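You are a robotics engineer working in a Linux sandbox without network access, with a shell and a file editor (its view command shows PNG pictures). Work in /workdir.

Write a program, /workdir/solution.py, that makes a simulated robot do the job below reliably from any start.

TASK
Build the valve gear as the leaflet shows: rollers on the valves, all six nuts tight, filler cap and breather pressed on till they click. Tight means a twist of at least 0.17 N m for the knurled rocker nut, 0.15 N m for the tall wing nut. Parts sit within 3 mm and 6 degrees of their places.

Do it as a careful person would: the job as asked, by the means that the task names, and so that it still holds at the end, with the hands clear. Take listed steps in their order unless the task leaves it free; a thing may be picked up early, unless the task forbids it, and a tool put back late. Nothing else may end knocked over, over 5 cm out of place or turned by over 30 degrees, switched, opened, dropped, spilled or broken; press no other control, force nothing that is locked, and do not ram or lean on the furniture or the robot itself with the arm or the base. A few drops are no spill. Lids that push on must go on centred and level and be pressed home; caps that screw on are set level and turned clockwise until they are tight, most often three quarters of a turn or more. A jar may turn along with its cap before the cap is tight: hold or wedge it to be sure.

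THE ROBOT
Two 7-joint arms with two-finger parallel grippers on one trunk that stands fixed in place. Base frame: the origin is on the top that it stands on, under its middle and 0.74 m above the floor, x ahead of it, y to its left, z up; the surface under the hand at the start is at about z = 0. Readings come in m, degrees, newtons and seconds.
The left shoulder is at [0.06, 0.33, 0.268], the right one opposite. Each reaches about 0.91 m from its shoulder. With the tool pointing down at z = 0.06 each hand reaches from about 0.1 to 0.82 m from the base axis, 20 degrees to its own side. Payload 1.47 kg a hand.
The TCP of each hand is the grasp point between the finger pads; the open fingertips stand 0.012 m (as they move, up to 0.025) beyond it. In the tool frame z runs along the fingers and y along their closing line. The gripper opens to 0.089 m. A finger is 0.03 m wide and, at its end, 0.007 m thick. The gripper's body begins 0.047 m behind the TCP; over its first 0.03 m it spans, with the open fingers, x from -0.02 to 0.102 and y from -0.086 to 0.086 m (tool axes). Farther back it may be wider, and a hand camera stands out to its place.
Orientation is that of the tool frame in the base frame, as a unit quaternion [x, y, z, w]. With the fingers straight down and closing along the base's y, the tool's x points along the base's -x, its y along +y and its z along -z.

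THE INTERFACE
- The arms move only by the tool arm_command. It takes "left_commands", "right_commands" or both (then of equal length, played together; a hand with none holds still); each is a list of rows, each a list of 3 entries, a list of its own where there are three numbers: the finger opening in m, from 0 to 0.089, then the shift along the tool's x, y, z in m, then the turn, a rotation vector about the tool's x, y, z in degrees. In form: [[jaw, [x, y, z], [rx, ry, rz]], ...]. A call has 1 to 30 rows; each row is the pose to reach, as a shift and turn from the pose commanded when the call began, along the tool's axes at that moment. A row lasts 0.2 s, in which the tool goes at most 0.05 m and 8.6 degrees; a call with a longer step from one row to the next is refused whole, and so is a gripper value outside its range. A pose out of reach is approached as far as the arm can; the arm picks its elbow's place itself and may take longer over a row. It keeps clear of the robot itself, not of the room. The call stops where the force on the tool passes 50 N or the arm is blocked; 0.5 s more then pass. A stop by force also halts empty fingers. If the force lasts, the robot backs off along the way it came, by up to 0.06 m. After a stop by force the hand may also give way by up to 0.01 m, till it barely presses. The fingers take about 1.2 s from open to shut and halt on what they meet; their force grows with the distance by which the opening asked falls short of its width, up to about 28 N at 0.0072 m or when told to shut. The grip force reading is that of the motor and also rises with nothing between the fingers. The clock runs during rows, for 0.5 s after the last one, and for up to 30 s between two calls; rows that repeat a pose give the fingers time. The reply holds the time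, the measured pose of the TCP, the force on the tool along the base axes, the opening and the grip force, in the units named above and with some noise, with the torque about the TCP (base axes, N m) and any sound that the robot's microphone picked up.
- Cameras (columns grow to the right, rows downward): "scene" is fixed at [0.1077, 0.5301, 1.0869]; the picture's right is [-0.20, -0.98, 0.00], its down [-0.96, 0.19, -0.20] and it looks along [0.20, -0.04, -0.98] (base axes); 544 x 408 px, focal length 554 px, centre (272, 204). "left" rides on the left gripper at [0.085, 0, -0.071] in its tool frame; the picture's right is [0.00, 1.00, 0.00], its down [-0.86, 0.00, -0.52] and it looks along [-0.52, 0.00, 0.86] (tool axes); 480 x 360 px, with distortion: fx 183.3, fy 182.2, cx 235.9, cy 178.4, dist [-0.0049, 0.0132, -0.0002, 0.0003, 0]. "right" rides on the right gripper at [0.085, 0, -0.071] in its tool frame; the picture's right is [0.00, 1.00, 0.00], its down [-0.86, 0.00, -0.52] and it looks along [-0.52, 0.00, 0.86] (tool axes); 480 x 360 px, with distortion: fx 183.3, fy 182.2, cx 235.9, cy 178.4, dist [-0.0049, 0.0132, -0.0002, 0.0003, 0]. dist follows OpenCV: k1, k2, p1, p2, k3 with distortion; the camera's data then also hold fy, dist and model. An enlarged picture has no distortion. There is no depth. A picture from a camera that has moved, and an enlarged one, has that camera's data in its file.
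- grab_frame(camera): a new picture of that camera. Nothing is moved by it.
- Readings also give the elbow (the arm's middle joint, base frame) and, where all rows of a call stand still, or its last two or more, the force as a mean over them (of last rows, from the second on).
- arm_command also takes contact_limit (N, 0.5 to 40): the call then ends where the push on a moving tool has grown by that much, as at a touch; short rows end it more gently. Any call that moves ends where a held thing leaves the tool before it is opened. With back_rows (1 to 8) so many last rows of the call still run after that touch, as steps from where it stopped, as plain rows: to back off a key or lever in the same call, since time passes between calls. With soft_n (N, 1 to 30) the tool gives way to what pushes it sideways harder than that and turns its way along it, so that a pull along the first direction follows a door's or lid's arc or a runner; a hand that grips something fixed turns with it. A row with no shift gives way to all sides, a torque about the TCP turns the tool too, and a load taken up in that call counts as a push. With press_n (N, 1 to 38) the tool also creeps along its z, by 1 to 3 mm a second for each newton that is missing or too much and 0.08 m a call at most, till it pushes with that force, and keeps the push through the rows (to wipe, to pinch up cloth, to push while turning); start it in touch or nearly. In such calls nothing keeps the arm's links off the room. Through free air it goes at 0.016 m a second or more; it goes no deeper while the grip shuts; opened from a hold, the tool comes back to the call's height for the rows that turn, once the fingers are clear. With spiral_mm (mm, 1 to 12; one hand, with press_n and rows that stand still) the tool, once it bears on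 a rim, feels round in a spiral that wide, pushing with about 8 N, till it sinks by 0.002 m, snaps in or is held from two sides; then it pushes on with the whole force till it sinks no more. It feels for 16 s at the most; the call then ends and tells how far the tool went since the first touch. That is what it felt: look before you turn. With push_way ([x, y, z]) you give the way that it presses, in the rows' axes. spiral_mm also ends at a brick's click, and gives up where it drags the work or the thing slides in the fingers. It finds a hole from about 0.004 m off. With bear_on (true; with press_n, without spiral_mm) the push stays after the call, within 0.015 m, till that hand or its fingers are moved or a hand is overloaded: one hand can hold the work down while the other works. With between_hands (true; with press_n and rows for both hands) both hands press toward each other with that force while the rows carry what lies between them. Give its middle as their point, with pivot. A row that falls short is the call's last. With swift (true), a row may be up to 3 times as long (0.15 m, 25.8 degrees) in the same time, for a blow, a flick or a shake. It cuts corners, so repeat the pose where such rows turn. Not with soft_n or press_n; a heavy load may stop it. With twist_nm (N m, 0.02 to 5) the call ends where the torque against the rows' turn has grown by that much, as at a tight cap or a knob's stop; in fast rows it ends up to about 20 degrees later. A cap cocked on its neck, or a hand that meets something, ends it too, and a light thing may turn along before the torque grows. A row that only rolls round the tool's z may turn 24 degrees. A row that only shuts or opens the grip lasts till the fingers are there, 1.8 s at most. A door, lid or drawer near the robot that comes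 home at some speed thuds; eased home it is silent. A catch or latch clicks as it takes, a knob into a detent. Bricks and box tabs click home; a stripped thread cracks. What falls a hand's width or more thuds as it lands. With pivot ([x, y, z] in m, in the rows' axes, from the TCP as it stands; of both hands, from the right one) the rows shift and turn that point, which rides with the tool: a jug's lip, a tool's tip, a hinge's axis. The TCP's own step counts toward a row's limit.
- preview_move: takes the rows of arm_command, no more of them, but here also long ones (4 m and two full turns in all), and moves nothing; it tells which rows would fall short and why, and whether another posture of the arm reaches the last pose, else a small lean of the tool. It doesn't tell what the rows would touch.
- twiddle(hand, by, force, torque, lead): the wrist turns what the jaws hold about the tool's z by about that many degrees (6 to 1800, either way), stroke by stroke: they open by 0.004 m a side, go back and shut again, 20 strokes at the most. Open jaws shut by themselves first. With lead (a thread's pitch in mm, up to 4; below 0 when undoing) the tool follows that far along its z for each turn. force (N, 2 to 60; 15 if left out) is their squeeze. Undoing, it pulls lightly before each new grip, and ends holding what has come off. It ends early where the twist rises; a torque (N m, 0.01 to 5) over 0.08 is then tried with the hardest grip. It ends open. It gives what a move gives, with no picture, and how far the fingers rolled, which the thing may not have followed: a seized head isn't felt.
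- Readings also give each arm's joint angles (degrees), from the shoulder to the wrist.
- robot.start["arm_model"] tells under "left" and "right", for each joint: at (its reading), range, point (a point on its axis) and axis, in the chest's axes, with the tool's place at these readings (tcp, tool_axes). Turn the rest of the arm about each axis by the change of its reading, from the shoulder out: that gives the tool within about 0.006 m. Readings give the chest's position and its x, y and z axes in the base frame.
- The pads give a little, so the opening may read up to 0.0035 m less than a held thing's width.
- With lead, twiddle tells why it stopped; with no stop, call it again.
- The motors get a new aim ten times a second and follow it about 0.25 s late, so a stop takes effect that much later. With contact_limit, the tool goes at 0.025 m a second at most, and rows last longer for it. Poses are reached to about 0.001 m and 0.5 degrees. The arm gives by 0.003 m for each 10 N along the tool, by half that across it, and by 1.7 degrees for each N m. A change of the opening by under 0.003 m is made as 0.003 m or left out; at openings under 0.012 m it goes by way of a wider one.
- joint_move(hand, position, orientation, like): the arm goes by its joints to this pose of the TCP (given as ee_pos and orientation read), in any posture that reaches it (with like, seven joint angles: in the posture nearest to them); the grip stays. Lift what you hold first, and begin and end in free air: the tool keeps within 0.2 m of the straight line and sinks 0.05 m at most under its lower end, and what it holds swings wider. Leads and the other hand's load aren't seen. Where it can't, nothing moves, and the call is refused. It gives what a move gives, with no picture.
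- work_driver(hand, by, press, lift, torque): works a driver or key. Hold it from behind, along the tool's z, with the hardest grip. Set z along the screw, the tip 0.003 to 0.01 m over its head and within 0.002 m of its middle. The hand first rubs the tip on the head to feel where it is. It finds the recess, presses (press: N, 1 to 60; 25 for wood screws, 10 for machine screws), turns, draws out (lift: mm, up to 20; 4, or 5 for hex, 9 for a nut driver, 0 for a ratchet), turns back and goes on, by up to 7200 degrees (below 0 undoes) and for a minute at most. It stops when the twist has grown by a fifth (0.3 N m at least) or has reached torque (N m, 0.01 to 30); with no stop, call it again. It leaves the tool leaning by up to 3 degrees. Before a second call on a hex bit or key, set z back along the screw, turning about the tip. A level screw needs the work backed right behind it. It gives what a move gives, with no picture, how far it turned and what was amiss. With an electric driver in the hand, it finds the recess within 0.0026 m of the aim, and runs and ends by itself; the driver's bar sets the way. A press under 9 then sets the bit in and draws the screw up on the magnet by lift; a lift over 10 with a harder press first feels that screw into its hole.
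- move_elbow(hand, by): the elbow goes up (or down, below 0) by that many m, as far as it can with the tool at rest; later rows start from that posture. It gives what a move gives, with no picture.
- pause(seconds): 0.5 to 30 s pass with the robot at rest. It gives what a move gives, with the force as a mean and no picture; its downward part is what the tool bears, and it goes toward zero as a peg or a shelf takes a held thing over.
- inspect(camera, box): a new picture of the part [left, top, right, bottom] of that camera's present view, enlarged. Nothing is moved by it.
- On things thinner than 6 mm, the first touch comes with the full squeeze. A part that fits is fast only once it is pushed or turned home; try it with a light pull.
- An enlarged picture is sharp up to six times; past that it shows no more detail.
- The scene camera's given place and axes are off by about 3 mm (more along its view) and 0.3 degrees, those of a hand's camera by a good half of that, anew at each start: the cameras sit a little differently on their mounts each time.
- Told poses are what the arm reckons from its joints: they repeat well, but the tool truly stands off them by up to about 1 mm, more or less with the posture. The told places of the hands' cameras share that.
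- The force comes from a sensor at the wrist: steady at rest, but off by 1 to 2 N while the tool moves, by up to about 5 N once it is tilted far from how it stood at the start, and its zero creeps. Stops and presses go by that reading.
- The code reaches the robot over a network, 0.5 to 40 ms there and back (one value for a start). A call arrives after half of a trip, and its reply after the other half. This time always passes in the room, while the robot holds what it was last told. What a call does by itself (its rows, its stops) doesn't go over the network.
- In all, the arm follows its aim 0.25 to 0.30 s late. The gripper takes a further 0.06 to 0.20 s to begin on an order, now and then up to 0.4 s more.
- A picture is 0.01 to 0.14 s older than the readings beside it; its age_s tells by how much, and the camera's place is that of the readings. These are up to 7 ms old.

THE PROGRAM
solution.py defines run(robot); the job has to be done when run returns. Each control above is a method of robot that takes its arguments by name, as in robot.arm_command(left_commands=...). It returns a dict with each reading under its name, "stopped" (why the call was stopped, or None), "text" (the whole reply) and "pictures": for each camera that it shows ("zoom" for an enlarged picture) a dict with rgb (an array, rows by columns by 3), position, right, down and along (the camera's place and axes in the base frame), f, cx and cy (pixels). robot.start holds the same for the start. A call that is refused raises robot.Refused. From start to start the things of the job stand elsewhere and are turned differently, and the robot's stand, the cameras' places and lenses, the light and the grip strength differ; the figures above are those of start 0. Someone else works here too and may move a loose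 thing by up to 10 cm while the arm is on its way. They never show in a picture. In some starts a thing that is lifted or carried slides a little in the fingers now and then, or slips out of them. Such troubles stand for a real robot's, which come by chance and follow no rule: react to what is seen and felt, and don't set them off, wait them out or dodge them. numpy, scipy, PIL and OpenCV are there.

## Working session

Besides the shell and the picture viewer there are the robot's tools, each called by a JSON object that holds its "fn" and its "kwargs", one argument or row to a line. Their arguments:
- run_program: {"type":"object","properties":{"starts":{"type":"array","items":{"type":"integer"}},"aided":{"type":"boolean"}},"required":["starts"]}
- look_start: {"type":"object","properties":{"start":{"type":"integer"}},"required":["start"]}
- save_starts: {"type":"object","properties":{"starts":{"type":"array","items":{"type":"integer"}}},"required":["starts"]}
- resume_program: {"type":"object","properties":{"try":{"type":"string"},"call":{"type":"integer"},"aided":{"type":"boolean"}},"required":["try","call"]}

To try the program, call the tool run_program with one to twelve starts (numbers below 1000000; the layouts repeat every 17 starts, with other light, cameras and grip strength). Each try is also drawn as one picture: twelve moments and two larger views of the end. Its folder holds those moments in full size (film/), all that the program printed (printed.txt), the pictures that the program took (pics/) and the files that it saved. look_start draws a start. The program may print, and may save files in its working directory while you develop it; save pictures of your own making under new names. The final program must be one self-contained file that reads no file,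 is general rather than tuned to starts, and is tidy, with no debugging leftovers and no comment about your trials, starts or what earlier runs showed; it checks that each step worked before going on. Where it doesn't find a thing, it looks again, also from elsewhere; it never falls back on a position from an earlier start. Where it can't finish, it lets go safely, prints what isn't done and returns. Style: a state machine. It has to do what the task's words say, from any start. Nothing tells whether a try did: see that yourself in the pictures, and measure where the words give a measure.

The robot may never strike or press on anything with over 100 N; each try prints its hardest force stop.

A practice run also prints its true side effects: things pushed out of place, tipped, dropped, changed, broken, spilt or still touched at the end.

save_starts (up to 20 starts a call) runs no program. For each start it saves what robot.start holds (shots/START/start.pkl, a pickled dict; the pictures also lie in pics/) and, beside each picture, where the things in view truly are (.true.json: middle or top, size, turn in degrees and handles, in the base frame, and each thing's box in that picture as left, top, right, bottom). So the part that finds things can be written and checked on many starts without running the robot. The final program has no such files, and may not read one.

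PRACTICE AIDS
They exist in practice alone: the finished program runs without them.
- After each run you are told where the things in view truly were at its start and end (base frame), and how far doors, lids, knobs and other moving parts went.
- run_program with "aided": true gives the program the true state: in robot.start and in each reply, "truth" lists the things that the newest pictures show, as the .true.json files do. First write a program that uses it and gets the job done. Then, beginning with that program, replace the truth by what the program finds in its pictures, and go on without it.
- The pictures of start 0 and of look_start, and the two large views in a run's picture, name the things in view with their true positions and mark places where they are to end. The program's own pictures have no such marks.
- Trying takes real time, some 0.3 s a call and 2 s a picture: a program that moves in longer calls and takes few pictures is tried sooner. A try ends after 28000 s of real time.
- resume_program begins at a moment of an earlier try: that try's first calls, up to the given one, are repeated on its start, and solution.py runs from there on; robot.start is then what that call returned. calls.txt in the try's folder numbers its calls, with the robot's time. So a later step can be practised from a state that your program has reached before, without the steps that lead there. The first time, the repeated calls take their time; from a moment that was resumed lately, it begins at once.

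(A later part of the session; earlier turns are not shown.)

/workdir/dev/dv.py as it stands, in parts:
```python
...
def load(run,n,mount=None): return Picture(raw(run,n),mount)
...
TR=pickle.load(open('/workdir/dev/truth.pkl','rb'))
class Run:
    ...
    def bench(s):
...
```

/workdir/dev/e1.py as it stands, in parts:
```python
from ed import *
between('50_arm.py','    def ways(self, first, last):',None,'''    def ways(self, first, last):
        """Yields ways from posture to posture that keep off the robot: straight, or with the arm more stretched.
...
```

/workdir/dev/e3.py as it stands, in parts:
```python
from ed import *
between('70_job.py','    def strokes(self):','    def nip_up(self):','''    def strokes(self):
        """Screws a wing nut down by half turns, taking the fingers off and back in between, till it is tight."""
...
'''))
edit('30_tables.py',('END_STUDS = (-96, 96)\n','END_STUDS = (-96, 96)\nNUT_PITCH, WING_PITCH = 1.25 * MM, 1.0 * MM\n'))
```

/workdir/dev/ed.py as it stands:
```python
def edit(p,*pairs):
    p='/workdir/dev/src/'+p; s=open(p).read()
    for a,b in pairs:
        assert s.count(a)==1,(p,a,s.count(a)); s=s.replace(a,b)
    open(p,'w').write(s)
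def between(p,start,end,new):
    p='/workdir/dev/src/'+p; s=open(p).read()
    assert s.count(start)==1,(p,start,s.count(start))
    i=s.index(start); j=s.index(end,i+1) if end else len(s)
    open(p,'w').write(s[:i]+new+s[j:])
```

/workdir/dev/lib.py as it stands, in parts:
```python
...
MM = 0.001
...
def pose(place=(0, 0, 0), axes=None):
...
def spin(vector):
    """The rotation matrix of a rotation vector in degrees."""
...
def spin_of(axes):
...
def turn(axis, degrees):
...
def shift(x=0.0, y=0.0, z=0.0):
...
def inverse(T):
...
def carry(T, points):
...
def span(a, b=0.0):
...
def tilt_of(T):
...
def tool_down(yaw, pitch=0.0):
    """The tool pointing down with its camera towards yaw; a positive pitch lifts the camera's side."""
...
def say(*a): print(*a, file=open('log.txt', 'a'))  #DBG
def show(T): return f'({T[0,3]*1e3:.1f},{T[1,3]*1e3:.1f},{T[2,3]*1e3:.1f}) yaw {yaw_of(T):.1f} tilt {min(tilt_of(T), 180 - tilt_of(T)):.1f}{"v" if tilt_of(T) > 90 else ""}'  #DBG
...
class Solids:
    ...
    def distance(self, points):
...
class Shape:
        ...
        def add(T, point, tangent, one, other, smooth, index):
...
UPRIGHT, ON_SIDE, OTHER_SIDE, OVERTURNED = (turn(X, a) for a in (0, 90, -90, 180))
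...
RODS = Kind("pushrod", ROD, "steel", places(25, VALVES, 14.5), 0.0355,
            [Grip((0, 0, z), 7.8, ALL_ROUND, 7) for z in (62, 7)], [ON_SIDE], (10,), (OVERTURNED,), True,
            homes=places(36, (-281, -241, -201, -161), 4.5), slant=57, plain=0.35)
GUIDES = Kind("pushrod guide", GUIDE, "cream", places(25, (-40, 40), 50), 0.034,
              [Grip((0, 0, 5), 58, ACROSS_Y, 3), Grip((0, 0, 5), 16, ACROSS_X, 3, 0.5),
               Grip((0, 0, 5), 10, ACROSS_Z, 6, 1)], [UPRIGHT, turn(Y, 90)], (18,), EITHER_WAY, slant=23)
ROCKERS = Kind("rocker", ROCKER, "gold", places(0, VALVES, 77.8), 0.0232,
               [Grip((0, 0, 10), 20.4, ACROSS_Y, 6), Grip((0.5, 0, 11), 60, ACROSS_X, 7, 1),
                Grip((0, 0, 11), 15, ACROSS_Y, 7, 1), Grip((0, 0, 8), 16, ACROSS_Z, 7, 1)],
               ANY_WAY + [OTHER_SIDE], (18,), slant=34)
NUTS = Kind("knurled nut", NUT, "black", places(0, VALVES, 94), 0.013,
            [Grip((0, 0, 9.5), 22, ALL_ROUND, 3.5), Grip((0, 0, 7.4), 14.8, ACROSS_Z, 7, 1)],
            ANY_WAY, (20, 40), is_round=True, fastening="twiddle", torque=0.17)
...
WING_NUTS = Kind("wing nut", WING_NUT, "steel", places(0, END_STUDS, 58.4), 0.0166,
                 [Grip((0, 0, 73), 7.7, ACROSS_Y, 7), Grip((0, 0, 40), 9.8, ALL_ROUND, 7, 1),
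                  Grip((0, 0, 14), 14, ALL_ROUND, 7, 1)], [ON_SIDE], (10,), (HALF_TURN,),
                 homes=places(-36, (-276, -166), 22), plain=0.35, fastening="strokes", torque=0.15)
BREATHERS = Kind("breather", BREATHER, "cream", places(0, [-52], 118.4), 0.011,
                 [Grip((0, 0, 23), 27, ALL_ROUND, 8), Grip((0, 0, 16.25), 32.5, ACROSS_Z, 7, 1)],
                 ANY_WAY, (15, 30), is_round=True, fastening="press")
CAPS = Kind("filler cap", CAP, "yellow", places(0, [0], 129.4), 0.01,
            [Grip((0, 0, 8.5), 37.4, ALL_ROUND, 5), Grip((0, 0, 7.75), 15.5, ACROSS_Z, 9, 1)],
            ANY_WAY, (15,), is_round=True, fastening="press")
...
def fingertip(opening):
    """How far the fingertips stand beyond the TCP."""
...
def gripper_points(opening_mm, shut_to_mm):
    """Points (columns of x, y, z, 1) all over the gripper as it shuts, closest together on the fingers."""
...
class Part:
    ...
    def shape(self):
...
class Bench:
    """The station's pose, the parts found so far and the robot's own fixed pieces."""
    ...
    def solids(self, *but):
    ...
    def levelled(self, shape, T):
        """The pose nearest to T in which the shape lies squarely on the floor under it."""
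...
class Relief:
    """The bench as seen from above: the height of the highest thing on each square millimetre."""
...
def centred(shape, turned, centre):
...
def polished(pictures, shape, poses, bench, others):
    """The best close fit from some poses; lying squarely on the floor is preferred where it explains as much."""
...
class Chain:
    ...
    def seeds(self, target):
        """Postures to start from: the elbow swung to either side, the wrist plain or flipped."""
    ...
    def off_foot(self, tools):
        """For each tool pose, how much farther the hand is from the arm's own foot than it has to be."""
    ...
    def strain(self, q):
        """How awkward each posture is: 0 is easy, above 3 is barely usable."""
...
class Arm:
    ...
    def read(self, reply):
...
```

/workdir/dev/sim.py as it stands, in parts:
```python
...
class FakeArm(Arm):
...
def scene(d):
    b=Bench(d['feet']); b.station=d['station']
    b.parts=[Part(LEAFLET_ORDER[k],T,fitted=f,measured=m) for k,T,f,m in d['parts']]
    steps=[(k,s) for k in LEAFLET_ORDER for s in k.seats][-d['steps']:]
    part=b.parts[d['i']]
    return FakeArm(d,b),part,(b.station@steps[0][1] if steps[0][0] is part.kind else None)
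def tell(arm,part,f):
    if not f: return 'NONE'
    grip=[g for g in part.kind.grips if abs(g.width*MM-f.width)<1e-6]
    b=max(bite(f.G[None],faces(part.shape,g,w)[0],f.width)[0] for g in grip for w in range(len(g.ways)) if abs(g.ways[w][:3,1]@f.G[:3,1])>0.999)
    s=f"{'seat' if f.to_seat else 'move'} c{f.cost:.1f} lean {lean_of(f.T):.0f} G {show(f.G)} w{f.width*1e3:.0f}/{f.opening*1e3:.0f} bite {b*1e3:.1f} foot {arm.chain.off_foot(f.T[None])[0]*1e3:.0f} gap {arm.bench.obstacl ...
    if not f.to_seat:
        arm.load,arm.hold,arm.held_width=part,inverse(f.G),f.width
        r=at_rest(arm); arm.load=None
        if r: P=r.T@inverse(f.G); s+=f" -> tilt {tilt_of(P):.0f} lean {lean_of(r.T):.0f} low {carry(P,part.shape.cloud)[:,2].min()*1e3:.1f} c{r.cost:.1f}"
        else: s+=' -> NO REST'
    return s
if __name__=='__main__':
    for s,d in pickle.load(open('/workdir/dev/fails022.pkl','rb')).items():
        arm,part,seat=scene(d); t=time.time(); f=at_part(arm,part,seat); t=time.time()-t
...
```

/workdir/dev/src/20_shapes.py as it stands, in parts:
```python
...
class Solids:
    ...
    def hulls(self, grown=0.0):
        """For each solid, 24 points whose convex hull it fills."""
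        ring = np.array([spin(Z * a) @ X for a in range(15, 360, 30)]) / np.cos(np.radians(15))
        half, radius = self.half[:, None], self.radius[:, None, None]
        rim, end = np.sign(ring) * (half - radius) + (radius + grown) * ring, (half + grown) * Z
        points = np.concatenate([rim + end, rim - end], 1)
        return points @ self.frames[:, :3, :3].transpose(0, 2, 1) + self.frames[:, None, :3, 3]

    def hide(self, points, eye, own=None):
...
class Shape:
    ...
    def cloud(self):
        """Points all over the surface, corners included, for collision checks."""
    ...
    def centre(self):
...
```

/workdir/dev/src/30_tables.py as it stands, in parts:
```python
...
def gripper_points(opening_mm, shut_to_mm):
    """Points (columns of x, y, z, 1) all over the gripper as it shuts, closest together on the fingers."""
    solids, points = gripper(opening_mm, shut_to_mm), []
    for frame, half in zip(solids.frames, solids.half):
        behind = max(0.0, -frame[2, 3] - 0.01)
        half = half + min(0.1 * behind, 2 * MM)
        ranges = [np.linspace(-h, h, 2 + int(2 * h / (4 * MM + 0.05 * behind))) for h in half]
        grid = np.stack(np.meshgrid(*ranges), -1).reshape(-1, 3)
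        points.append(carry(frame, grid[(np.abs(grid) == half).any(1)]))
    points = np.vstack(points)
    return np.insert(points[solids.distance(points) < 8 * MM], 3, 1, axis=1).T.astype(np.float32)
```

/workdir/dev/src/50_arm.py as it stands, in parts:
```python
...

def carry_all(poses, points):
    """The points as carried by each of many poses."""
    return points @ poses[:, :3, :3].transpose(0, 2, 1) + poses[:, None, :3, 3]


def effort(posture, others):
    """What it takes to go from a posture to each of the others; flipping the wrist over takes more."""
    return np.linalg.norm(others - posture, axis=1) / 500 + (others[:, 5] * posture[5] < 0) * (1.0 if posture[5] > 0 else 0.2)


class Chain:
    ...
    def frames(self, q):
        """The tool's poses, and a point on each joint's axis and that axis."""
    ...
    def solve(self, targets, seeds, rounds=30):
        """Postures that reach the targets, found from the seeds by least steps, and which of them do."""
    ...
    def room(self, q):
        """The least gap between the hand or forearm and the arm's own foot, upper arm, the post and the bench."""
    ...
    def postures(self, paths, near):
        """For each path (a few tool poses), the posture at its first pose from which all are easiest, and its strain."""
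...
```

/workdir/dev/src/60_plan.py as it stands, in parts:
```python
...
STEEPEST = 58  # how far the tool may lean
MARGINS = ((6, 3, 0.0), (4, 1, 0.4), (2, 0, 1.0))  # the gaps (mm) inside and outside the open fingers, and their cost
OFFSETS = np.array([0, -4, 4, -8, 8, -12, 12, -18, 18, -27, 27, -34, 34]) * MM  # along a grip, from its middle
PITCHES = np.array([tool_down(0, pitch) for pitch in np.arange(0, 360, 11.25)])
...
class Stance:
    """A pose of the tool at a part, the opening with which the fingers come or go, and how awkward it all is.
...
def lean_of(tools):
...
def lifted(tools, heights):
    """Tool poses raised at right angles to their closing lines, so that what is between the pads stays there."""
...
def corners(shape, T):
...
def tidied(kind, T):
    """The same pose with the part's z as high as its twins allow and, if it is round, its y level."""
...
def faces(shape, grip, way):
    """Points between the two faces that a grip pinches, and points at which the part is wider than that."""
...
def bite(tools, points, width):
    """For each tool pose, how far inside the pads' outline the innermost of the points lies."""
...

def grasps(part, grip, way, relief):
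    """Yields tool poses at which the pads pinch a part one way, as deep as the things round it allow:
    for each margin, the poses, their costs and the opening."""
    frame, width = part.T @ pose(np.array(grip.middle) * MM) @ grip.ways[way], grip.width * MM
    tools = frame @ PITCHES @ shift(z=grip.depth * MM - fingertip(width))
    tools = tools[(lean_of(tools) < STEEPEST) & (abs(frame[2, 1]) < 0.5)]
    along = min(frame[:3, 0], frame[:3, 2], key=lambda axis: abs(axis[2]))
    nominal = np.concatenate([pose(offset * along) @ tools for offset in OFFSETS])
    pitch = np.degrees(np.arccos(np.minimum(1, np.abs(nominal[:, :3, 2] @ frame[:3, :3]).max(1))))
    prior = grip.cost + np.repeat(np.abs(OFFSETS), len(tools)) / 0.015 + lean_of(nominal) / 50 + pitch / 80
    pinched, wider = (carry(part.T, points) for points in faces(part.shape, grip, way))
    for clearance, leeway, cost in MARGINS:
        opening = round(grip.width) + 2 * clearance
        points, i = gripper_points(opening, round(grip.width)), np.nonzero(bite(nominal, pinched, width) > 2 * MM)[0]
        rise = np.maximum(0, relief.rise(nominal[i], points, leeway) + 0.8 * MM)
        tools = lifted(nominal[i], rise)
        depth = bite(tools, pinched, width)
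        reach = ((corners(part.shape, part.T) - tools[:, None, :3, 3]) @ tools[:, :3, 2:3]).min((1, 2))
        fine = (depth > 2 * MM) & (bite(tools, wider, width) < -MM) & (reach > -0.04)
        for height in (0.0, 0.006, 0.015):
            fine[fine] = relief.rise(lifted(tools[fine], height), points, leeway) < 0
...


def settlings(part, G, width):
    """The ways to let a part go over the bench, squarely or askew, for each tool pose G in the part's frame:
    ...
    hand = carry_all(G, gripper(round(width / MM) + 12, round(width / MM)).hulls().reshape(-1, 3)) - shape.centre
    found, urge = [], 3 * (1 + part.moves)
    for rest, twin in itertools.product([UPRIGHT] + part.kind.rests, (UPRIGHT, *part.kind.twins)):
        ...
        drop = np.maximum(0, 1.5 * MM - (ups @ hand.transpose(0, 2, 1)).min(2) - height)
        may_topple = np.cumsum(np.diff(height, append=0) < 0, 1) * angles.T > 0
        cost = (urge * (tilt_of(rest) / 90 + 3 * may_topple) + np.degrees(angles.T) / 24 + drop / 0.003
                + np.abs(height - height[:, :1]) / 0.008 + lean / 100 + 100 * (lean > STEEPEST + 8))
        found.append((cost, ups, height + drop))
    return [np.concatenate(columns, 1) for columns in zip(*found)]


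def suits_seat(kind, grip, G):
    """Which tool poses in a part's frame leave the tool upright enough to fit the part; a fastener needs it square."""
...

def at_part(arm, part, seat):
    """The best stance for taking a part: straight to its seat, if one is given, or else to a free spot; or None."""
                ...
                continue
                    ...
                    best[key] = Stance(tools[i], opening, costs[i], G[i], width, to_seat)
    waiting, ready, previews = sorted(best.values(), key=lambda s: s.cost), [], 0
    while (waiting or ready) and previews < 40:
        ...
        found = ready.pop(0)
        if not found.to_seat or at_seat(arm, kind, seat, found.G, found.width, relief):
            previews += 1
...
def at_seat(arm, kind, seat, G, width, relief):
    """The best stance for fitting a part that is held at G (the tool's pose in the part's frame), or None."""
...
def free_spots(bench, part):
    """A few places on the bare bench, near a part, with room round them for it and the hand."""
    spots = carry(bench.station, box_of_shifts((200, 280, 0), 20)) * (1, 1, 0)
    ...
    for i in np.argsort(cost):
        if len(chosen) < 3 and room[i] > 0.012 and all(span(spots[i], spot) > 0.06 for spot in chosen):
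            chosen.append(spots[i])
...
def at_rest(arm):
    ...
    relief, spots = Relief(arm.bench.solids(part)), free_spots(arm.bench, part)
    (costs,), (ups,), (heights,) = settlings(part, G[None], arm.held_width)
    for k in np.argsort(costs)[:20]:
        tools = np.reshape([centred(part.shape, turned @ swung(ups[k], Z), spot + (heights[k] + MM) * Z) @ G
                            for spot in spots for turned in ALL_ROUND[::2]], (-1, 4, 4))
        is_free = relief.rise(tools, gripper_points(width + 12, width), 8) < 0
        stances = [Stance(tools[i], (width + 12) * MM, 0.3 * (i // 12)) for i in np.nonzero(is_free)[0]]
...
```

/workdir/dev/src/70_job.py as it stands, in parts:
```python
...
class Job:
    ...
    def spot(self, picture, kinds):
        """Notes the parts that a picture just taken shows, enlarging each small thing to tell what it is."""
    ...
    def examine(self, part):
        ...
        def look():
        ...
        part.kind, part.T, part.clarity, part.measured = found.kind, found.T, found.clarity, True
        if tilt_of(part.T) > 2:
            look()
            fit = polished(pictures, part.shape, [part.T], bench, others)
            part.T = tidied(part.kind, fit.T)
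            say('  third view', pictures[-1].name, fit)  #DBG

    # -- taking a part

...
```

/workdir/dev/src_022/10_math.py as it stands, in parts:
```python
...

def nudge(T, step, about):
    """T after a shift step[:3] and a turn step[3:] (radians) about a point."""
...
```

```bash
cd /workdir/dev && cat > /tmp/e.py <<'E'
from ed import *
between('60_plan.py','def grasps(part','def settlings','''def grasps(part, grip, way, skew, relief):
    """Yields, for each margin, the tool poses at which the pads pinch a part one way, as deep as the things round it
    allow; the same in the frame of the part, which shutting turns by skew; their costs; and the opening."""
    frame, width = part.T @ pose(np.array(grip.middle) * MM) @ grip.ways[way], grip.width * MM
    tools = frame @ PITCHES @ shift(z=grip.depth * MM - fingertip(width))
    tools = tools[lean_of(tools) < STEEPEST]
    along = min(frame[:3, 0], frame[:3, 2], key=lambda axis: abs(axis[2]))
    pitch = np.degrees(np.arccos(np.minimum(1, np.abs(tools[:, :3, 2] @ frame[:3, :3]).max(1))))
    prior = (grip.cost + np.abs(OFFSETS)[:, None] / 0.015 + lean_of(tools) / 50 + pitch / 80 + abs(skew) / 12).ravel()
    pivots = frame[:3, 3] + np.outer(OFFSETS, along)
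    turns = np.repeat([pose(pivot) @ turn(Z, skew) @ pose(-pivot) for pivot in pivots], len(tools), 0)
    nominal = np.concatenate([pose(offset * along) @ tools for offset in OFFSETS])
    pinched, wider = (carry(part.T, points) for points in faces(part.shape, grip, way))
    i = np.nonzero(bite(nominal, pinched, width) > 2 * MM)[0]
    for clearance, leeway, cost in MARGINS:
        opening = min(round(grip.width + 2 * clearance + 0.6 * abs(skew)), 88)
        points = gripper_points(opening, round(grip.width))
        rise = np.maximum(0, relief.rise(turns[i] @ nominal[i], points, leeway) + 0.8 * MM)
        tools = lifted(nominal[i], rise)
        depth, turned = bite(tools, pinched, width), turns[i] @ tools
        inmost = ((corners(part.shape, part.T) - tools[:, None, :3, 3]) @ tools[:, :3, 2:3]).min((1, 2))
        fine = (depth > 2 * MM) & (bite(tools, wider, width) < -MM) & (inmost > -0.04)
        for height in (0.0, 0.006, 0.015):
            fine[fine] = relief.rise(lifted(turned[fine], height), points, leeway) < 0
        costs = prior[i] + cost + rise / 0.02 + 4 * np.maximum(0, 1 - depth / 0.006) ** 2
        if fine.any():
            yield turned[fine], inverse(part.T) @ tools[fine], costs[fine], opening * MM


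''')
between('60_plan.py','def at_part(arm','    waiting, ready, previews','''def options(arm, part, relief, to_seat):
    """For each way that the tool can point, the best stances for taking a part to its seat and to a free spot."""
    kind, best = part.kind, {}
    ways = [(grip, k) for grip in kind.grips for k, way in enumerate(grip.ways) if abs(part.T[2] @ way[:, 1]) < 0.5]
    skews = [0] if kind.is_round and abs(part.T[2, 2]) > 0.7 else [0, -15, 15, -30, 30]
    for (grip, way), skew in itertools.product(ways, skews):
        for tools, G, costs, opening in grasps(part, grip, way, skew, relief):
            costs += 2 * np.maximum(0, 1 - arm.chain.off_foot(tools) / 0.02) ** 2
            for failed in part.failed_grasps:
                costs += 2 * np.maximum(0, 1 - np.linalg.norm((tools - failed)[:, :3, :3], axis=(1, 2)) / 0.6)
            routes = {True: costs + 100 * ~(suits_seat(kind, grip, G) & (to_seat and not skew)),
                      False: costs + 3 + settlings(part, G, grip.width * MM)[0].min(1)}
            for (direct, costs), i in itertools.product(routes.items(), range(len(tools))):
                key = (grip, direct, *np.round(tools[i, :3, :3], 2).ravel())
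                if costs[i] < (best[key].cost if key in best else 100):
                    best[key] = Stance(tools[i], opening, costs[i], G[i], grip.width * MM, direct)
    return sorted(best.values(), key=lambda s: s.cost)


def at_part(arm, part, seat):
    """The best stance for taking a part: straight to its seat, if one is given, or else to a free spot; or None."""
    relief = Relief(arm.bench.solids(part))
''')
edit('60_plan.py',('waiting, ready, previews = sorted(best.values(), key=lambda s: s.cost), [], 0','waiting, ready, previews = options(arm, part, relief, seat is not None), [], 0'),
('at_seat(arm, kind, seat, found.G','at_seat(arm, part.kind, seat, found.G'),('urge = [], 3 * (1 + part.moves)','urge = [], 5 * (1 + part.moves)'))
edit('70_job.py',('''        if tilt_of(part.T) > 2:
            look()
            fit = polished(pictures, part.shape, [part.T], bench, others)
            part.T = tidied(part.kind, fit.T)
            say('  third view', pictures[-1].name, fit)  #DBG
''','''        if tilt_of(part.T) > 2:
            look()
            fit = polished(pictures, part.shape, [part.T], bench, others)
            part.T = tidied(part.kind, fit.T)
            say('  third view', pictures[-1].name, fit)  #DBG
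        part.T = shift(z=max(0.0, -carry(part.T, part.shape.cloud)[:, 2].min())) @ part.T
'''))
E
PYTHONPATH=. python3 /tmp/e.py; cd /workdir; python3 - <<'E'
s=open('dev/sim.py').read()
s=s.replace("    steps=[(k,s)","    for p in b.parts: p.T=shift(z=max(0.0,-carry(p.T,p.shape.cloud)[:,2].min()))@p.T\n    steps=[(k,s)")
s=s.replace("""lean {lean_of(f.T):.0f} G""","""lean {lean_of(f.T):.0f} skew {span(spin_of(f.T@inverse(part.T@f.G))):.0f} G""")
open('dev/sim.py','w').write(s)
E
./py dev/sim.py
```

```text
34 rocker 1.6s p1 move c11.7 lean 40 skew 0 G (14.0,0.0,-10.8) yaw -0.0 tilt 45.0 w20/32 bite 11.6 foot 235 gap 0.8 -> tilt 72 lean 63 low 1.0 c0.2
35 pushrod guide 0.6s p2 move c6.7 lean 34 skew 0 G (0.0,12.2,29.9) yaw 90.0 tilt 33.8v w16/28 bite 5.8 foot 14 gap 0.8 -> tilt 0 lean 34 low 1.7 c0.2
36 knurled nut 0.5s p1 move c5.7 lean 34 skew 0 G (7.6,-2.0,34.1) yaw -15.0 tilt 33.8v w22/34 bite 4.8 foot 39 gap 2.5 -> tilt 0 lean 34 low 1.0 c0.8
37 gasket 0.5s p1 seat c1.8 lean 0 skew 0 G (-42.9,0.0,25.5) yaw -90.0 tilt 0.0v w8/20 bite 2.3 foot 263 gap 0.8
38 knurled nut 0.2s p1 move c4.0 lean 8 skew 0 G (7.7,2.1,31.2) yaw 15.0 tilt 0.0v w22/34 bite 8.0 foot 165 gap 0.9 -> tilt 0 lean 0 low 1.0 c0.2
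39 rocker 0.4s p1 seat c4.8 lean 20 skew 0 G (-21.7,0.0,31.2) yaw 0.0 tilt 11.2v w20/24 bite 5.7 foot 45 gap 0.8
40 pushrod guide 0.4s p3 move c8.1 lean 0 skew 15 G (0.0,-8.0,27.0) yaw -90.0 tilt 0.0v w16/37 bite 7.0 foot 13 gap 2.0 -> tilt 0 lean 0 low 1.0 c0.8
41 rocker 0.3s p1 move c11.8 lean 53 skew 0 G (0.5,-16.1,-7.1) yaw 90.0 tilt 67.5 w60/72 bite 5.2 foot 185 gap 1.9 -> tilt 90 lean 23 low 1.2 c0.2
42 pushrod guide 0.5s p1 seat c3.2 lean 23 skew 0 G (-7.0,-0.0,26.2) yaw 180.0 tilt 22.5v w58/70 bite 4.2 foot 13 gap 0.8
43 pushrod guide 0.4s p1 seat c1.0 lean 11 skew 0 G (3.6,-0.0,25.9) yaw -0.0 tilt 11.3v w58/70 bite 4.7 foot 285 gap 1.6
45 pushrod guide 0.4s p1 seat c3.7 lean 0 skew 0 G (-12.0,0.0,27.5) yaw 180.0 tilt 0.0v w58/62 bite 2.7 foot 148 gap 1.0
```

```bash
cd /workdir && sed -i 's/4 \* np.maximum(0, 1 - depth \/ 0.006) \*\* 2/6 * np.maximum(0, 1 - depth \/ 0.007) ** 2/' dev/src/60_plan.py && cat > dev/rnd.py <<'E'
from sim import *
d0=pickle.load(open('/workdir/dev/fails022.pkl','rb'))[34]
def random_case(rng,mode):
    b=Bench(d0['feet']); b.station=shift(*TR[rng.integers(17)]['H'],0)
    arm=FakeArm(d0,b); solids=b.solids()
    kind=[GUIDES,GUIDES,ROCKERS,ROCKERS,ROCKERS,NUTS,NUTS,BREATHERS][rng.integers(8)] if mode!='drop' else [RODS,GUIDES,ROCKERS,NUTS,WING_NUTS,BREATHERS,CAPS][rng.integers(7)]
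    rest=kind.rests[rng.integers(len(kind.rests))] if mode=='drop' else UPRIGHT
    while True:
        if mode=='base': c=b.feet[0]+spin(Z*rng.uniform(-110,110))@X*rng.uniform(0.085,0.16)
        else: c=carry(b.station,(rng.uniform(-0.13,0.13),rng.uniform(-0.2,0.2),0))
        T=b.levelled(kind.shape,centred(kind.shape,turn(Z,rng.uniform(0,360))@rest,c+0.01*Z)); T=tidied(kind,T)
        P=carry(T,kind.shape.cloud)
        if P[:,2].min()<0.03 and solids.distance(P+0.0005*Z).min()>0 and solids.distance(P[P[:,2]>P[:,2].min()+0.003]).min()>0.002: break
    part=Part(kind,T); b.parts=[part]
    return arm,part,b.station@kind.seats[0]
if __name__=='__main__':
    mode,n=sys.argv[1],int(sys.argv[2]); cs=[]
    for k in range(n):
        arm,part,seat=random_case(np.random.default_rng(k),mode); t=time.time(); f=at_part(arm,part,seat); t=time.time()-t
        cs.append((f.cost if f else 99,bool(f and f.to_seat),t))
        if not f or len(sys.argv)>3:
            v=part.centre-arm.chain.foot
            print(k,part.kind.name,show(inverse(arm.bench.station)@part.T),f'r {span(v[:2]):.3f} dir {np.degrees(np.arctan2(v[1],v[0])):.0f} {t:.1f}s p{arm.previews}',tell(arm,part,f))
    cs=np.array(cs); print('none',(cs[:,0]==99).sum(),'seat',cs[:,1].sum(),'of',n,'cost pct',np.percentile(cs[:,0],[25,50,75,90]),'t',cs[:,2].mean(),cs[:,2].max())
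E
(./py dev/rnd.py base 100 > /tmp/a.txt &  ./py dev/rnd.py head 100 > /tmp/b.txt; wait); cat /tmp/a.txt /tmp/b.txt
```

```text
77 knurled nut (-128.7,-40.7,0.0) yaw 120.4 tilt 0.0 r 0.103 dir 11 0.3s p8 NONE
none 1 seat 48.0 of 100 cost pct [2.4069 4.8976 6.5018 7.8413] t 0.6022404384613037 1.6630215644836426
40 knurled nut (-100.8,-156.5,0.0) yaw -130.6 tilt 0.0 r 0.096 dir 34 0.3s p12 NONE
none 1 seat 93.0 of 100 cost pct [0.2828 0.4684 1.8226 3.4831] t 0.6682317972183227 1.295915126800537
```

```bash
cd /workdir && cat > dev/reg.py <<'E'
from sim import *
al=pickle.load(open('/workdir/dev/plans022.pkl','rb')); seen=set(); C=Counter()
for d in al:
    arm,part,seat=scene(d); key=(d['s'],d['steps'],tuple((part.centre*100).round()))
    if key in seen: continue
    seen.add(key); t=time.time(); f=at_part(arm,part,seat); t=time.time()-t
    C[part.kind.name,f and f.to_seat]+=1
    if not f or not f.to_seat or f.cost>2.5 or d['s']==44 and d['steps']<7: print(d['s'],d['steps'],part.kind.name[-6:],f'tilt {tilt_of(part.T):.0f} {t:.1f}s',tell(arm,part,f))
print(C)
E
(./py dev/rnd.py drop 150 > /tmp/a.txt &  ./py dev/reg.py > /tmp/b.txt; wait); cat /tmp/a.txt /tmp/b.txt
```

```text
none 0 seat 40.0 of 150 cost pct [ 4.8835  7.1818  9.8717 10.6823] t 0.7849420770009359 2.5205740928649902
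34 12 rocker tilt 0 0.8s seat c4.0 lean 23 skew 0 G (10.7,0.0,29.6) yaw -0.0 tilt 22.5v w20/32 bite 7.8 foot 17 gap 0.8
34 11 rocker tilt 175 0.8s move c11.7 lean 40 skew 0 G (14.0,0.0,-10.8) yaw -0.0 tilt 45.0 w20/32 bite 11.6 foot 235 gap 0.8 -> tilt 72 lean 63 low 1.0 c0.2
35 15  guide tilt 0 0.6s move c6.9 lean 34 skew 0 G (0.0,12.2,29.9) yaw 90.0 tilt 33.8v w16/28 bite 5.8 foot 14 gap 0.8 -> tilt 0 lean 34 low 1.7 c0.2
36 13 rocker tilt 15 0.8s seat c2.7 lean 9 skew 0 G (7.6,0.0,28.9) yaw 180.0 tilt 22.5v w20/32 bite 11.2 foot 21 gap 0.9
36 9 ed nut tilt 0 1.8s move c5.1 lean 34 skew 0 G (7.9,0.0,31.0) yaw 0.0 tilt 33.8v w22/34 bite 7.4 foot 54 gap 0.9 -> tilt 0 lean 34 low 1.0 c0.9
36 8 ed nut tilt 0 0.4s move c5.8 lean 34 skew 0 G (3.8,-1.0,33.3) yaw -15.0 tilt 33.8v w22/34 bite 7.2 foot 35 gap 3.4 -> tilt 0 lean 34 low 1.0 c0.8
36 8 ed nut tilt 0 0.5s move c5.7 lean 11 skew 0 G (3.6,2.1,30.6) yaw 30.0 tilt 11.2v w22/34 bite 8.6 foot 88 gap 3.2 -> tilt 0 lean 11 low 1.0 c0.9
36 7 ed nut tilt 0 0.4s move c5.7 lean 34 skew 0 G (3.8,-1.0,33.3) yaw -15.0 tilt 33.8v w22/34 bite 7.2 foot 35 gap 3.4 -> tilt 0 lean 34 low 1.0 c0.7
37 15  guide tilt 1 0.4s move c3.9 lean 1 skew 0 G (0.0,0.0,27.0) yaw -90.0 tilt 0.0v w16/28 bite 7.0 foot 237 gap 1.8 -> tilt 0 lean 0 low 1.0 c0.2
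37 6 gasket tilt 0 0.5s seat c3.0 lean 0 skew 0 G (-42.9,0.0,25.5) yaw -90.0 tilt 0.0v w8/20 bite 2.3 foot 263 gap 0.8
38 15 rocker tilt 11 0.6s move c3.7 lean 3 skew 0 G (4.8,0.0,34.2) yaw 180.0 tilt 11.2v w20/32 bite 7.0 foot 206 gap 1.0 -> tilt 0 lean 11 low 1.0 c0.1
38 10 ed nut tilt 8 0.4s move c4.0 lean 8 skew 0 G (7.7,2.1,31.2) yaw 15.0 tilt 0.0v w22/34 bite 8.0 foot 165 gap 0.9 -> tilt 0 lean 0 low 1.0 c0.2
38 10 ed nut tilt 90 0.8s move c6.9 lean 33 skew 0 G (-21.3,0.0,17.4) yaw 180.0 tilt 56.3v w22/34 bite 6.2 foot 365 gap 3.2 -> tilt 36 lean 20 low 1.0 c0.2
38 10 ed nut tilt 0 0.3s move c10.8 lean 45 skew 0 G (1.9,6.9,38.5) yaw -105.0 tilt 45.0v w22/26 bite 2.9 foot 15 gap 3.8 -> tilt 0 lean 45 low 1.0 c0.2
38 8 ed nut tilt 8 0.2s move c3.8 lean 8 skew 0 G (7.7,2.1,31.2) yaw 15.0 tilt 0.0v w22/34 bite 8.0 foot 165 gap 0.9 -> tilt 0 lean 0 low 1.0 c0.1
38 8 ed nut tilt 0 0.2s move c10.5 lean 45 skew 0 G (1.9,6.9,38.5) yaw -105.0 tilt 45.0v w22/26 bite 2.9 foot 15 gap 3.8 -> tilt 0 lean 45 low 1.0 c0.4
39 16  guide tilt 0 0.4s move c3.7 lean 0 skew 0 G (0.0,0.0,27.0) yaw -90.0 tilt 0.0v w16/28 bite 7.0 foot 205 gap 2.4 -> tilt 0 lean 0 low 1.0 c0.7
39 12 rocker tilt 0 0.6s move c6.1 lean 34 skew 0 G (0.5,-7.7,28.8) yaw -90.0 tilt 33.8v w60/72 bite 7.9 foot 40 gap 3.1 -> tilt 0 lean 34 low 1.0 c0.9
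39 11 rocker tilt 17 0.4s seat c5.0 lean 20 skew 0 G (-21.7,0.0,31.2) yaw 0.0 tilt 11.2v w20/24 bite 5.7 foot 45 gap 0.8
40 16  guide tilt 0 0.4s move c8.1 lean 0 skew 15 G (0.0,-8.0,27.0) yaw -90.0 tilt 0.0v w16/37 bite 7.0 foot 13 gap 2.0 -> tilt 0 lean 0 low 1.0 c0.8
41 16  guide tilt 0 0.4s move c3.9 lean 0 skew 0 G (0.0,0.0,27.0) yaw -90.0 tilt 0.0v w16/28 bite 7.0 foot 216 gap 2.0 -> tilt 0 lean 0 low 1.0 c0.6
41 13 rocker tilt 165 0.3s move c12.1 lean 53 skew 0 G (0.5,-16.1,-7.1) yaw 90.0 tilt 67.5 w60/72 bite 5.2 foot 185 gap 1.9 -> tilt 90 lean 23 low 1.2 c0.2
41 11 rocker tilt 165 0.3s move c12.1 lean 53 skew 0 G (0.5,-16.1,-7.1) yaw 90.0 tilt 67.5 w60/72 bite 5.2 foot 185 gap 1.9 -> tilt 90 lean 23 low 1.2 c0.2
42 16  guide tilt 0 0.6s move c7.1 lean 34 skew 0 G (-6.1,-0.0,26.8) yaw 180.0 tilt 33.8v w58/66 bite 5.2 foot 16 gap 0.8 -> tilt 0 lean 34 low 1.7 c0.3
42 15  guide tilt 0 0.5s move c6.9 lean 34 skew 0 G (-6.1,-0.0,26.8) yaw 180.0 tilt 33.8v w58/66 bite 5.2 foot 16 gap 0.8 -> tilt 0 lean 34 low 1.7 c0.1
43 16 gasket tilt 0 0.8s move c5.2 lean 0 skew 0 G (-42.9,0.0,23.8) yaw 90.0 tilt 0.0v w8/20 bite 4.0 foot 373 gap 6.9 -> NO REST
44 11 rocker tilt 0 0.6s seat c3.5 lean 34 skew 0 G (-10.5,-0.0,31.2) yaw 0.0 tilt 33.8v w20/28 bite 9.0 foot 115 gap 2.2
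44 7 ed nut tilt 90 0.8s move c6.3 lean 34 skew 0 G (-18.1,-0.0,21.4) yaw -180.0 tilt 56.3v w22/34 bite 6.9 foot 204 gap 0.8 -> tilt 24 lean 32 low 1.9 c0.3
44 6 gasket tilt 0 0.7s seat c1.3 lean 0 skew 0 G (-42.9,-0.0,23.8) yaw -90.0 tilt 0.0v w8/20 bite 4.0 foot 349 gap 6.6
44 5 cover tilt 0 3.7s seat c0.1 lean 0 skew 0 G (0.0,0.0,92.8) yaw -75.0 tilt 0.0v w28/40 bite 15.0 foot 223 gap 20.0
44 5 cover tilt 0 2.7s seat c0.2 lean 0 skew 0 G (0.0,0.0,92.8) yaw -180.0 tilt 0.0v w28/40 bite 15.0 foot 181 gap 20.0
44 4 ng nut tilt 0 3.9s seat c0.5 lean 0 skew 0 G (-0.0,0.0,90.8) yaw 180.0 tilt 0.0v w8/20 bite 11.0 foot 72 gap 20.0
44 3 ng nut tilt 0 3.3s seat c1.6 lean 0 skew 0 G (-0.0,0.0,90.8) yaw 180.0 tilt 0.0v w8/20 bite 11.0 foot 23 gap 20.0
44 2 eather tilt 89 1.1s move c5.9 lean 26 skew 0 G (-19.9,5.3,29.5) yaw 165.0 tilt 67.5v w27/39 bite 9.1 foot 324 gap 0.8 -> tilt 24 lean 44 low 1.1 c0.3
44 2 eather tilt 0 0.7s seat c0.1 lean 0 skew 0 G (0.0,0.0,39.8) yaw 105.0 tilt 0.0v w27/39 bite 15.0 foot 241 gap 15.0
44 1 er cap tilt 0 0.6s move c4.0 lean 11 skew 0 G (3.6,-1.0,28.5) yaw 165.0 tilt 11.2v w37/49 bite 10.1 foot 54 gap 1.0 -> tilt 0 lean 11 low 1.0 c0.1
45 16  guide tilt 0 0.4s seat c4.8 lean 0 skew 0 G (-12.0,0.0,27.5) yaw 180.0 tilt 0.0v w58/62 bite 2.7 foot 148 gap 1.0
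45 15  guide tilt 0 0.4s seat c4.8 lean 0 skew 0 G (-12.0,0.0,27.5) yaw 180.0 tilt 0.0v w58/62 bite 2.7 foot 148 gap 1.0
Counter({('pushrod', True): 48, ('rocker', True): 28, ('pushrod guide', True): 24, ('knurled nut', True): 15, ('knurled nut', False): 10, ('pushrod guide', False): 7, ('rocker', False): 5, ('gasket', True): 3, ('cover', True): 2, ('wing nut', True): 2, ('gasket', False): 1, ('breather', False): 1, ('breather', True): 1, ('filler cap', False): 1})
```

```bash
cd /workdir/dev && cat > /tmp/e.py <<'E'
from ed import *
edit('60_plan.py',('''        may_topple = np.cumsum(np.diff(height, append=0) < 0, 1) * angles.T > 0
        cost = (urge * (tilt_of(rest) / 90 + 3 * may_topple) + np.degrees(angles.T) / 24 + drop / 0.003
''','''        weight = height + 0.25 * height[:, :1] * np.cos(angles.T)  # how high its weight is, to be on the safe side
        may_topple = np.cumsum(np.diff(weight, append=0) < 0, 1) * angles.T > 0
        cost = (urge * (tilt_of(rest) / 90 + 3 * may_topple) + (np.degrees(angles.T) / 24) ** 2 + drop / 0.003
'''),
('''    """A few places on the bare bench, near a part, with room round them for it and the hand."""''','''    """A few places on the bare bench, near a part, with as much room round them as it and the hand need."""'''),
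(' and room[i] > 0.012 and all(',' and all('),
('''    (costs,), (ups,), (heights,) = settlings(part, G[None], arm.held_width)
''','''    (costs,), (ups,), (heights,) = settlings(part, G[None], arm.held_width)
    points = np.hstack([gripper_points(width + 12, width), columns(carry(arm.hold, part.shape.cloud[::3]))])
'''),
('relief.rise(tools, gripper_points(width + 12, width), 8) < 0','relief.rise(tools, points, 8) < 0'),
('[np.concatenate(columns, 1) for columns in zip(*found)]','[np.concatenate(arrays, 1) for arrays in zip(*found)]'))
edit('30_tables.py',('np.insert(points[solids.distance(points) < 8 * MM], 3, 1, axis=1).T.astype(np.float32)','columns(points[solids.distance(points) < 8 * MM])'),
('"""Points (columns of x, y, z, 1) all over','"""Points (as columns) all over'))
edit('10_math.py',('def nudge(','''def carry_all(poses, points):
    return points @ poses[:, :3, :3].transpose(0, 2, 1) + poses[:, None, :3, 3]


def columns(points):
    """Points as columns of x, y, z and 1."""
    return np.insert(points, 3, 1, axis=1).T.astype(np.float32)


def nudge('''))
between('50_arm.py','def carry_all','def effort','')
edit('20_shapes.py',('''        points = np.concatenate([rim + end, rim - end], 1)
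        return points @ self.frames[:, :3, :3].transpose(0, 2, 1) + self.frames[:, None, :3, 3]
''','''        return carry_all(self.frames, np.concatenate([rim + end, rim - end], 1))
'''))
E
PYTHONPATH=. python3 /tmp/e.py; cd /workdir; grep -A3 "PLAN 1 filler" runs/022_start44/log.txt | cut -c1-150; cat > dev/d9.py <<'E'
from sim import *
al=pickle.load(open('/workdir/dev/plans022.pkl','rb'))
d=[d for d in al if d['s']==44 and d['steps']==1][0]
arm,part,seat=scene(d); rel=Relief(arm.bench.solids(part)); print(show(part.T),span(part.centre[:2],arm.chain.foot[:2]))
for s in [s for s in options(arm,part,rel,True) if s.to_seat][::2]:
    (q,),(st,)=arm.chain.postures([[lifted(s.T,0.045),s.T]],arm.q); q2=arm.chain.solve(s.T,q[None])[0]
    print(show(s.T),round(s.cost,1),round(st,1),q2[0].round(),(arm.chain.room(q2)*1e3).round(),(arm.chain.off_foot(s.T[None])*1e3).round())
d=[d for d in al if d['s']==43 and d['steps']==16 and d['parts'][d['i']][0]==4][0]
arm,part,seat=scene(d); print(tell(arm,part,at_part(arm,part,None)))
E
./py dev/d9.py
```

```text
2087 cpu126 PLAN 1 filler cap
  preview (254.1,272.1,51.9) yaw -87.0 tilt 0.1v left hand would fall short: row 1 (row 1: the arm would meet the robot's body; short by 0.094 m and 6
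  plan seat (254.1,272.1,51.9) yaw -87.0 tilt 0.1v pitch 0 open 0.049 3.1
2087 cpu127 PICK 1 filler cap
(254.2,272.1,21.2) yaw -12.0 tilt 0.1 0.20278098787169563
(254.1,272.1,48.9) yaw -162.0 tilt 0.1v 0.0 4.8 [  41.  -40.  -39.  180.  -39.   40. -121.] [-11.] [55.]
(254.1,272.1,48.9) yaw -12.0 tilt 0.1v 0.0 4.8 [ 41. -40. -39. 180. -39.  40.  29.] [-11.] [78.]
(254.1,272.1,48.9) yaw 18.0 tilt 0.1v 0.0 4.8 [ 41. -40. -39. 180. -39.  40.  59.] [-11.] [86.]
(254.1,272.1,48.9) yaw 48.0 tilt 0.1v 0.0 4.8 [ 41. -40. -40. 180. -40.  41.  89.] [-10.] [61.]
(254.1,272.1,48.9) yaw 78.0 tilt 0.1v 0.0 4.7 [ 42. -41. -40. 180. -40.  41. 119.] [-10.] [53.]
(254.1,272.1,48.9) yaw 108.0 tilt 0.1v 0.0 4.7 [ 41. -41. -40. 180. -40.  41. 149.] [-10.] [67.]
(254.1,272.1,48.9) yaw 153.0 tilt 0.1v 0.0 4.8 [ -7. -40.  39. 180.  39.  40. 146.] [-11.] [34.]
(254.1,272.1,48.9) yaw -177.0 tilt 0.1v 0.0 4.8 [  41.  -40.  -39.  180.  -39.   40. -136.] [-11.] [40.]
(254.1,272.1,48.9) yaw -117.0 tilt 0.1v 0.0 4.8 [ 41. -41. -40. 180. -40.  41. -76.] [-10.] [54.]
(254.1,272.1,48.9) yaw -72.0 tilt 0.1v 0.0 4.8 [ 41. -41. -40. 180. -40.  41. -31.] [-10.] [67.]
(254.1,272.1,48.9) yaw -27.0 tilt 0.1v 0.0 4.8 [ 41. -40. -39. 180. -39.  40.  14.] [-11.] [78.]
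move c5.2 lean 0 skew 0 G (-42.9,0.0,23.8) yaw 90.0 tilt 0.0v w8/20 bite 4.0 foot 373 gap 6.9 -> tilt 12 lean 12 low 6.2 c0.4
```

```bash
cd /workdir && awk '$1>=2085 && $1<=2102' runs/022_start44/trace.txt | cut -c1-200; grep -A1 "PLAN 1 filler" runs/022_start44/log.txt | cut -c1-450;  cat > dev/d9.py <<'E'
from sim import *
al=pickle.load(open('/workdir/dev/plans022.pkl','rb'))
d=[d for d in al if d['s']==44 and d['steps']==1][0]
arm,part,seat=scene(d); T=shift(0.2541,0.2721,0.049)@tool_down(-87)
c=arm.chain; q,ok=c.solve(T,c.seeds(T))
for a,b,o in zip(c.seeds(T),q,ok): print(a.round(),b.round(),o,c.strain(b[None]).round(1),(c.room(b[None])*1e3).round())
E
./py dev/d9.py
```

```text
2085.6 1969 l n5 {'press_n': 22, 'push_way': [0.0019980760009650025, 0.0034676028393500844, 0.9999919916793549]} (291.8,442.2,175.5) yaw 120.2 tilt 0.1v w0.0 F[-7.3, -1.6, 21.7] T[-0.11, 0.25, -0.03] 
2087.2 1971 l n5  (290.6,441.0,204.6) yaw 120.2 tilt 0.1v w0.0 F[0.4, -0.2, 0.3] T[0.0, 0.02, -0.02] q[-13, -45, -11, 157, -8, 67, 102] 
2090.3 1976 l n0 joint_move [-25. -37.  13. 150. -84.  49.  92.] (427.6,547.0,381.7) yaw 12.5 tilt 76.6v w0.0 F[0.0, 0.2, 0.2] T[-0.06, -0.01, -0.04] q[-24, -37, 12, 150, -85, 49, 91] 
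2092.5 1978 l n0 joint_move [ -36.  -29.   37.  143. -161.   30.   81.] (571.9,339.5,378.3) yaw -77.7 tilt 88.3 w0.0 F[0.1, 0.4, -0.4] T[-0.01, -0.04, -0.08] q[-37, -29, 38, 143, -161, 30, 82] 
2094.6 1980 l n0 joint_move [ -36.  -29.   37.  143. -161.  -39.   81.] (353.8,293.3,189.9) yaw -86.2 tilt 23.1v w0.0 F[0.2, 0.2, 0.4] T[-0.05, 0.04, -0.03] q[-38, -30, 38, 144, -159, -39, 79] 
2095.8 1981 l n0 joint_move [ -36.  -29.   37.  143. -161.  -62.   81.] (254.3,272.8,200.3) yaw -87.0 tilt 0.2v w0.0 F[0.0, -0.2, 0.4] T[0.01, -0.02, -0.03] q[-38, -30, 38, 144, -160, -62, 80] 
2097.4 1982 l n5  (253.1,271.5,96.5) yaw -87.0 tilt 0.2v w0.0493 F[0.2, 0.1, 0.8] T[-0.03, 0.0, -0.02] q[-44, -16, 51, 152, -160, -40, 84] 
2098.4 1984 l n2  (254.5,271.0,76.9) yaw -87.6 tilt 0.3v w0.0493 F[0.2, 0.1, 0.4] T[-0.05, 0.0, -0.03] q[-47, -12, 56, 153, -163, -35, 88] 
2101.2 1986 l n11 {'contact_limit': 5} (253.8,271.5,52.0) yaw -87.6 tilt 0.1v w0.0493 F[0.2, 0.2, 0.3] T[-0.06, 0.01, -0.02] q[-54, -4, 68, 153, -173, -29, 100] 
2087 cpu126 PLAN 1 filler cap
  preview (254.1,272.1,51.9) yaw -87.0 tilt 0.1v left hand would fall short: row 1 (row 1: the arm would meet the robot's body; short by 0.094 m and 62.0 degrees; another posture of the arm reaches the last pose)
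[ 17. -25.   0. 130.   0.  70. -70.] [ 40. -40. -38. 180. -38.  40. -47.] True [4.9] [-11.]
[  17.  -25.    0.  130. -160.  -65.  102.] [ -60.   -3.   74.  153. -174.  -28.  102.] True [4.9] [58.]
[ 17. -25.   0. 130. 160. -65. 119.] [ 94.  -3. -74. 153. 174. -28. 117.] True [4.9] [58.]
[-18. -25.  35. 130.   0.  70. -72.] [ -7. -40.  38. 180.  38.  40. -94.] True [4.9] [-11.]
[ -18.  -25.   35.  130. -160.  -65.  100.] [ -60.   -3.   74.  153. -174.  -28.  102.] True [4.9] [58.]
[-18. -25.  35. 130. 160. -65. 120.] [ 93.  -3. -74. 153. 174. -28. 117.] True [4.9] [58.]
[ 52. -25. -35. 130.   0.  70. -67.] [ 40. -40. -38. 180. -38.  40. -47.] True [4.9] [-11.]
[  52.  -25.  -35.  130. -160.  -65.  106.] [ 116.    4. -103.  153. -172.  -28.  100.] True [4.4] [58.]
[ 52. -25. -35. 130. 160. -65. 119.] [ 94.  -3. -75. 153. 174. -28. 117.] True [4.9] [58.]
[-53. -25.  70. 130.   0.  70. -75.] [ -7. -40.  39. 180.  39.  40. -94.] True [4.8] [-11.]
[ -53.  -25.   70.  130. -160.  -65.   97.] [ -68.   -6.   80.  153. -167.  -29.   94.] True [2.5] [58.]
[-53. -25.  70. 130. 160. -65. 120.] [-83.   4. 103. 153. 172. -28. 120.] True [4.3] [58.]
[ 87. -25. -70. 130.   0.  70. -63.] [ 41. -40. -39. 180. -39.  41. -46.] True [4.8] [-10.]
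[  87.  -25.  -70.  130. -160.  -65.  110.] [ 117.    4. -103.  153. -172.  -28.  100.] True [4.5] [58.]
[ 87. -25. -70. 130. 160. -65. 122.] [101.  -6. -80. 153. 167. -29. 126.] True [2.5] [58.]
```

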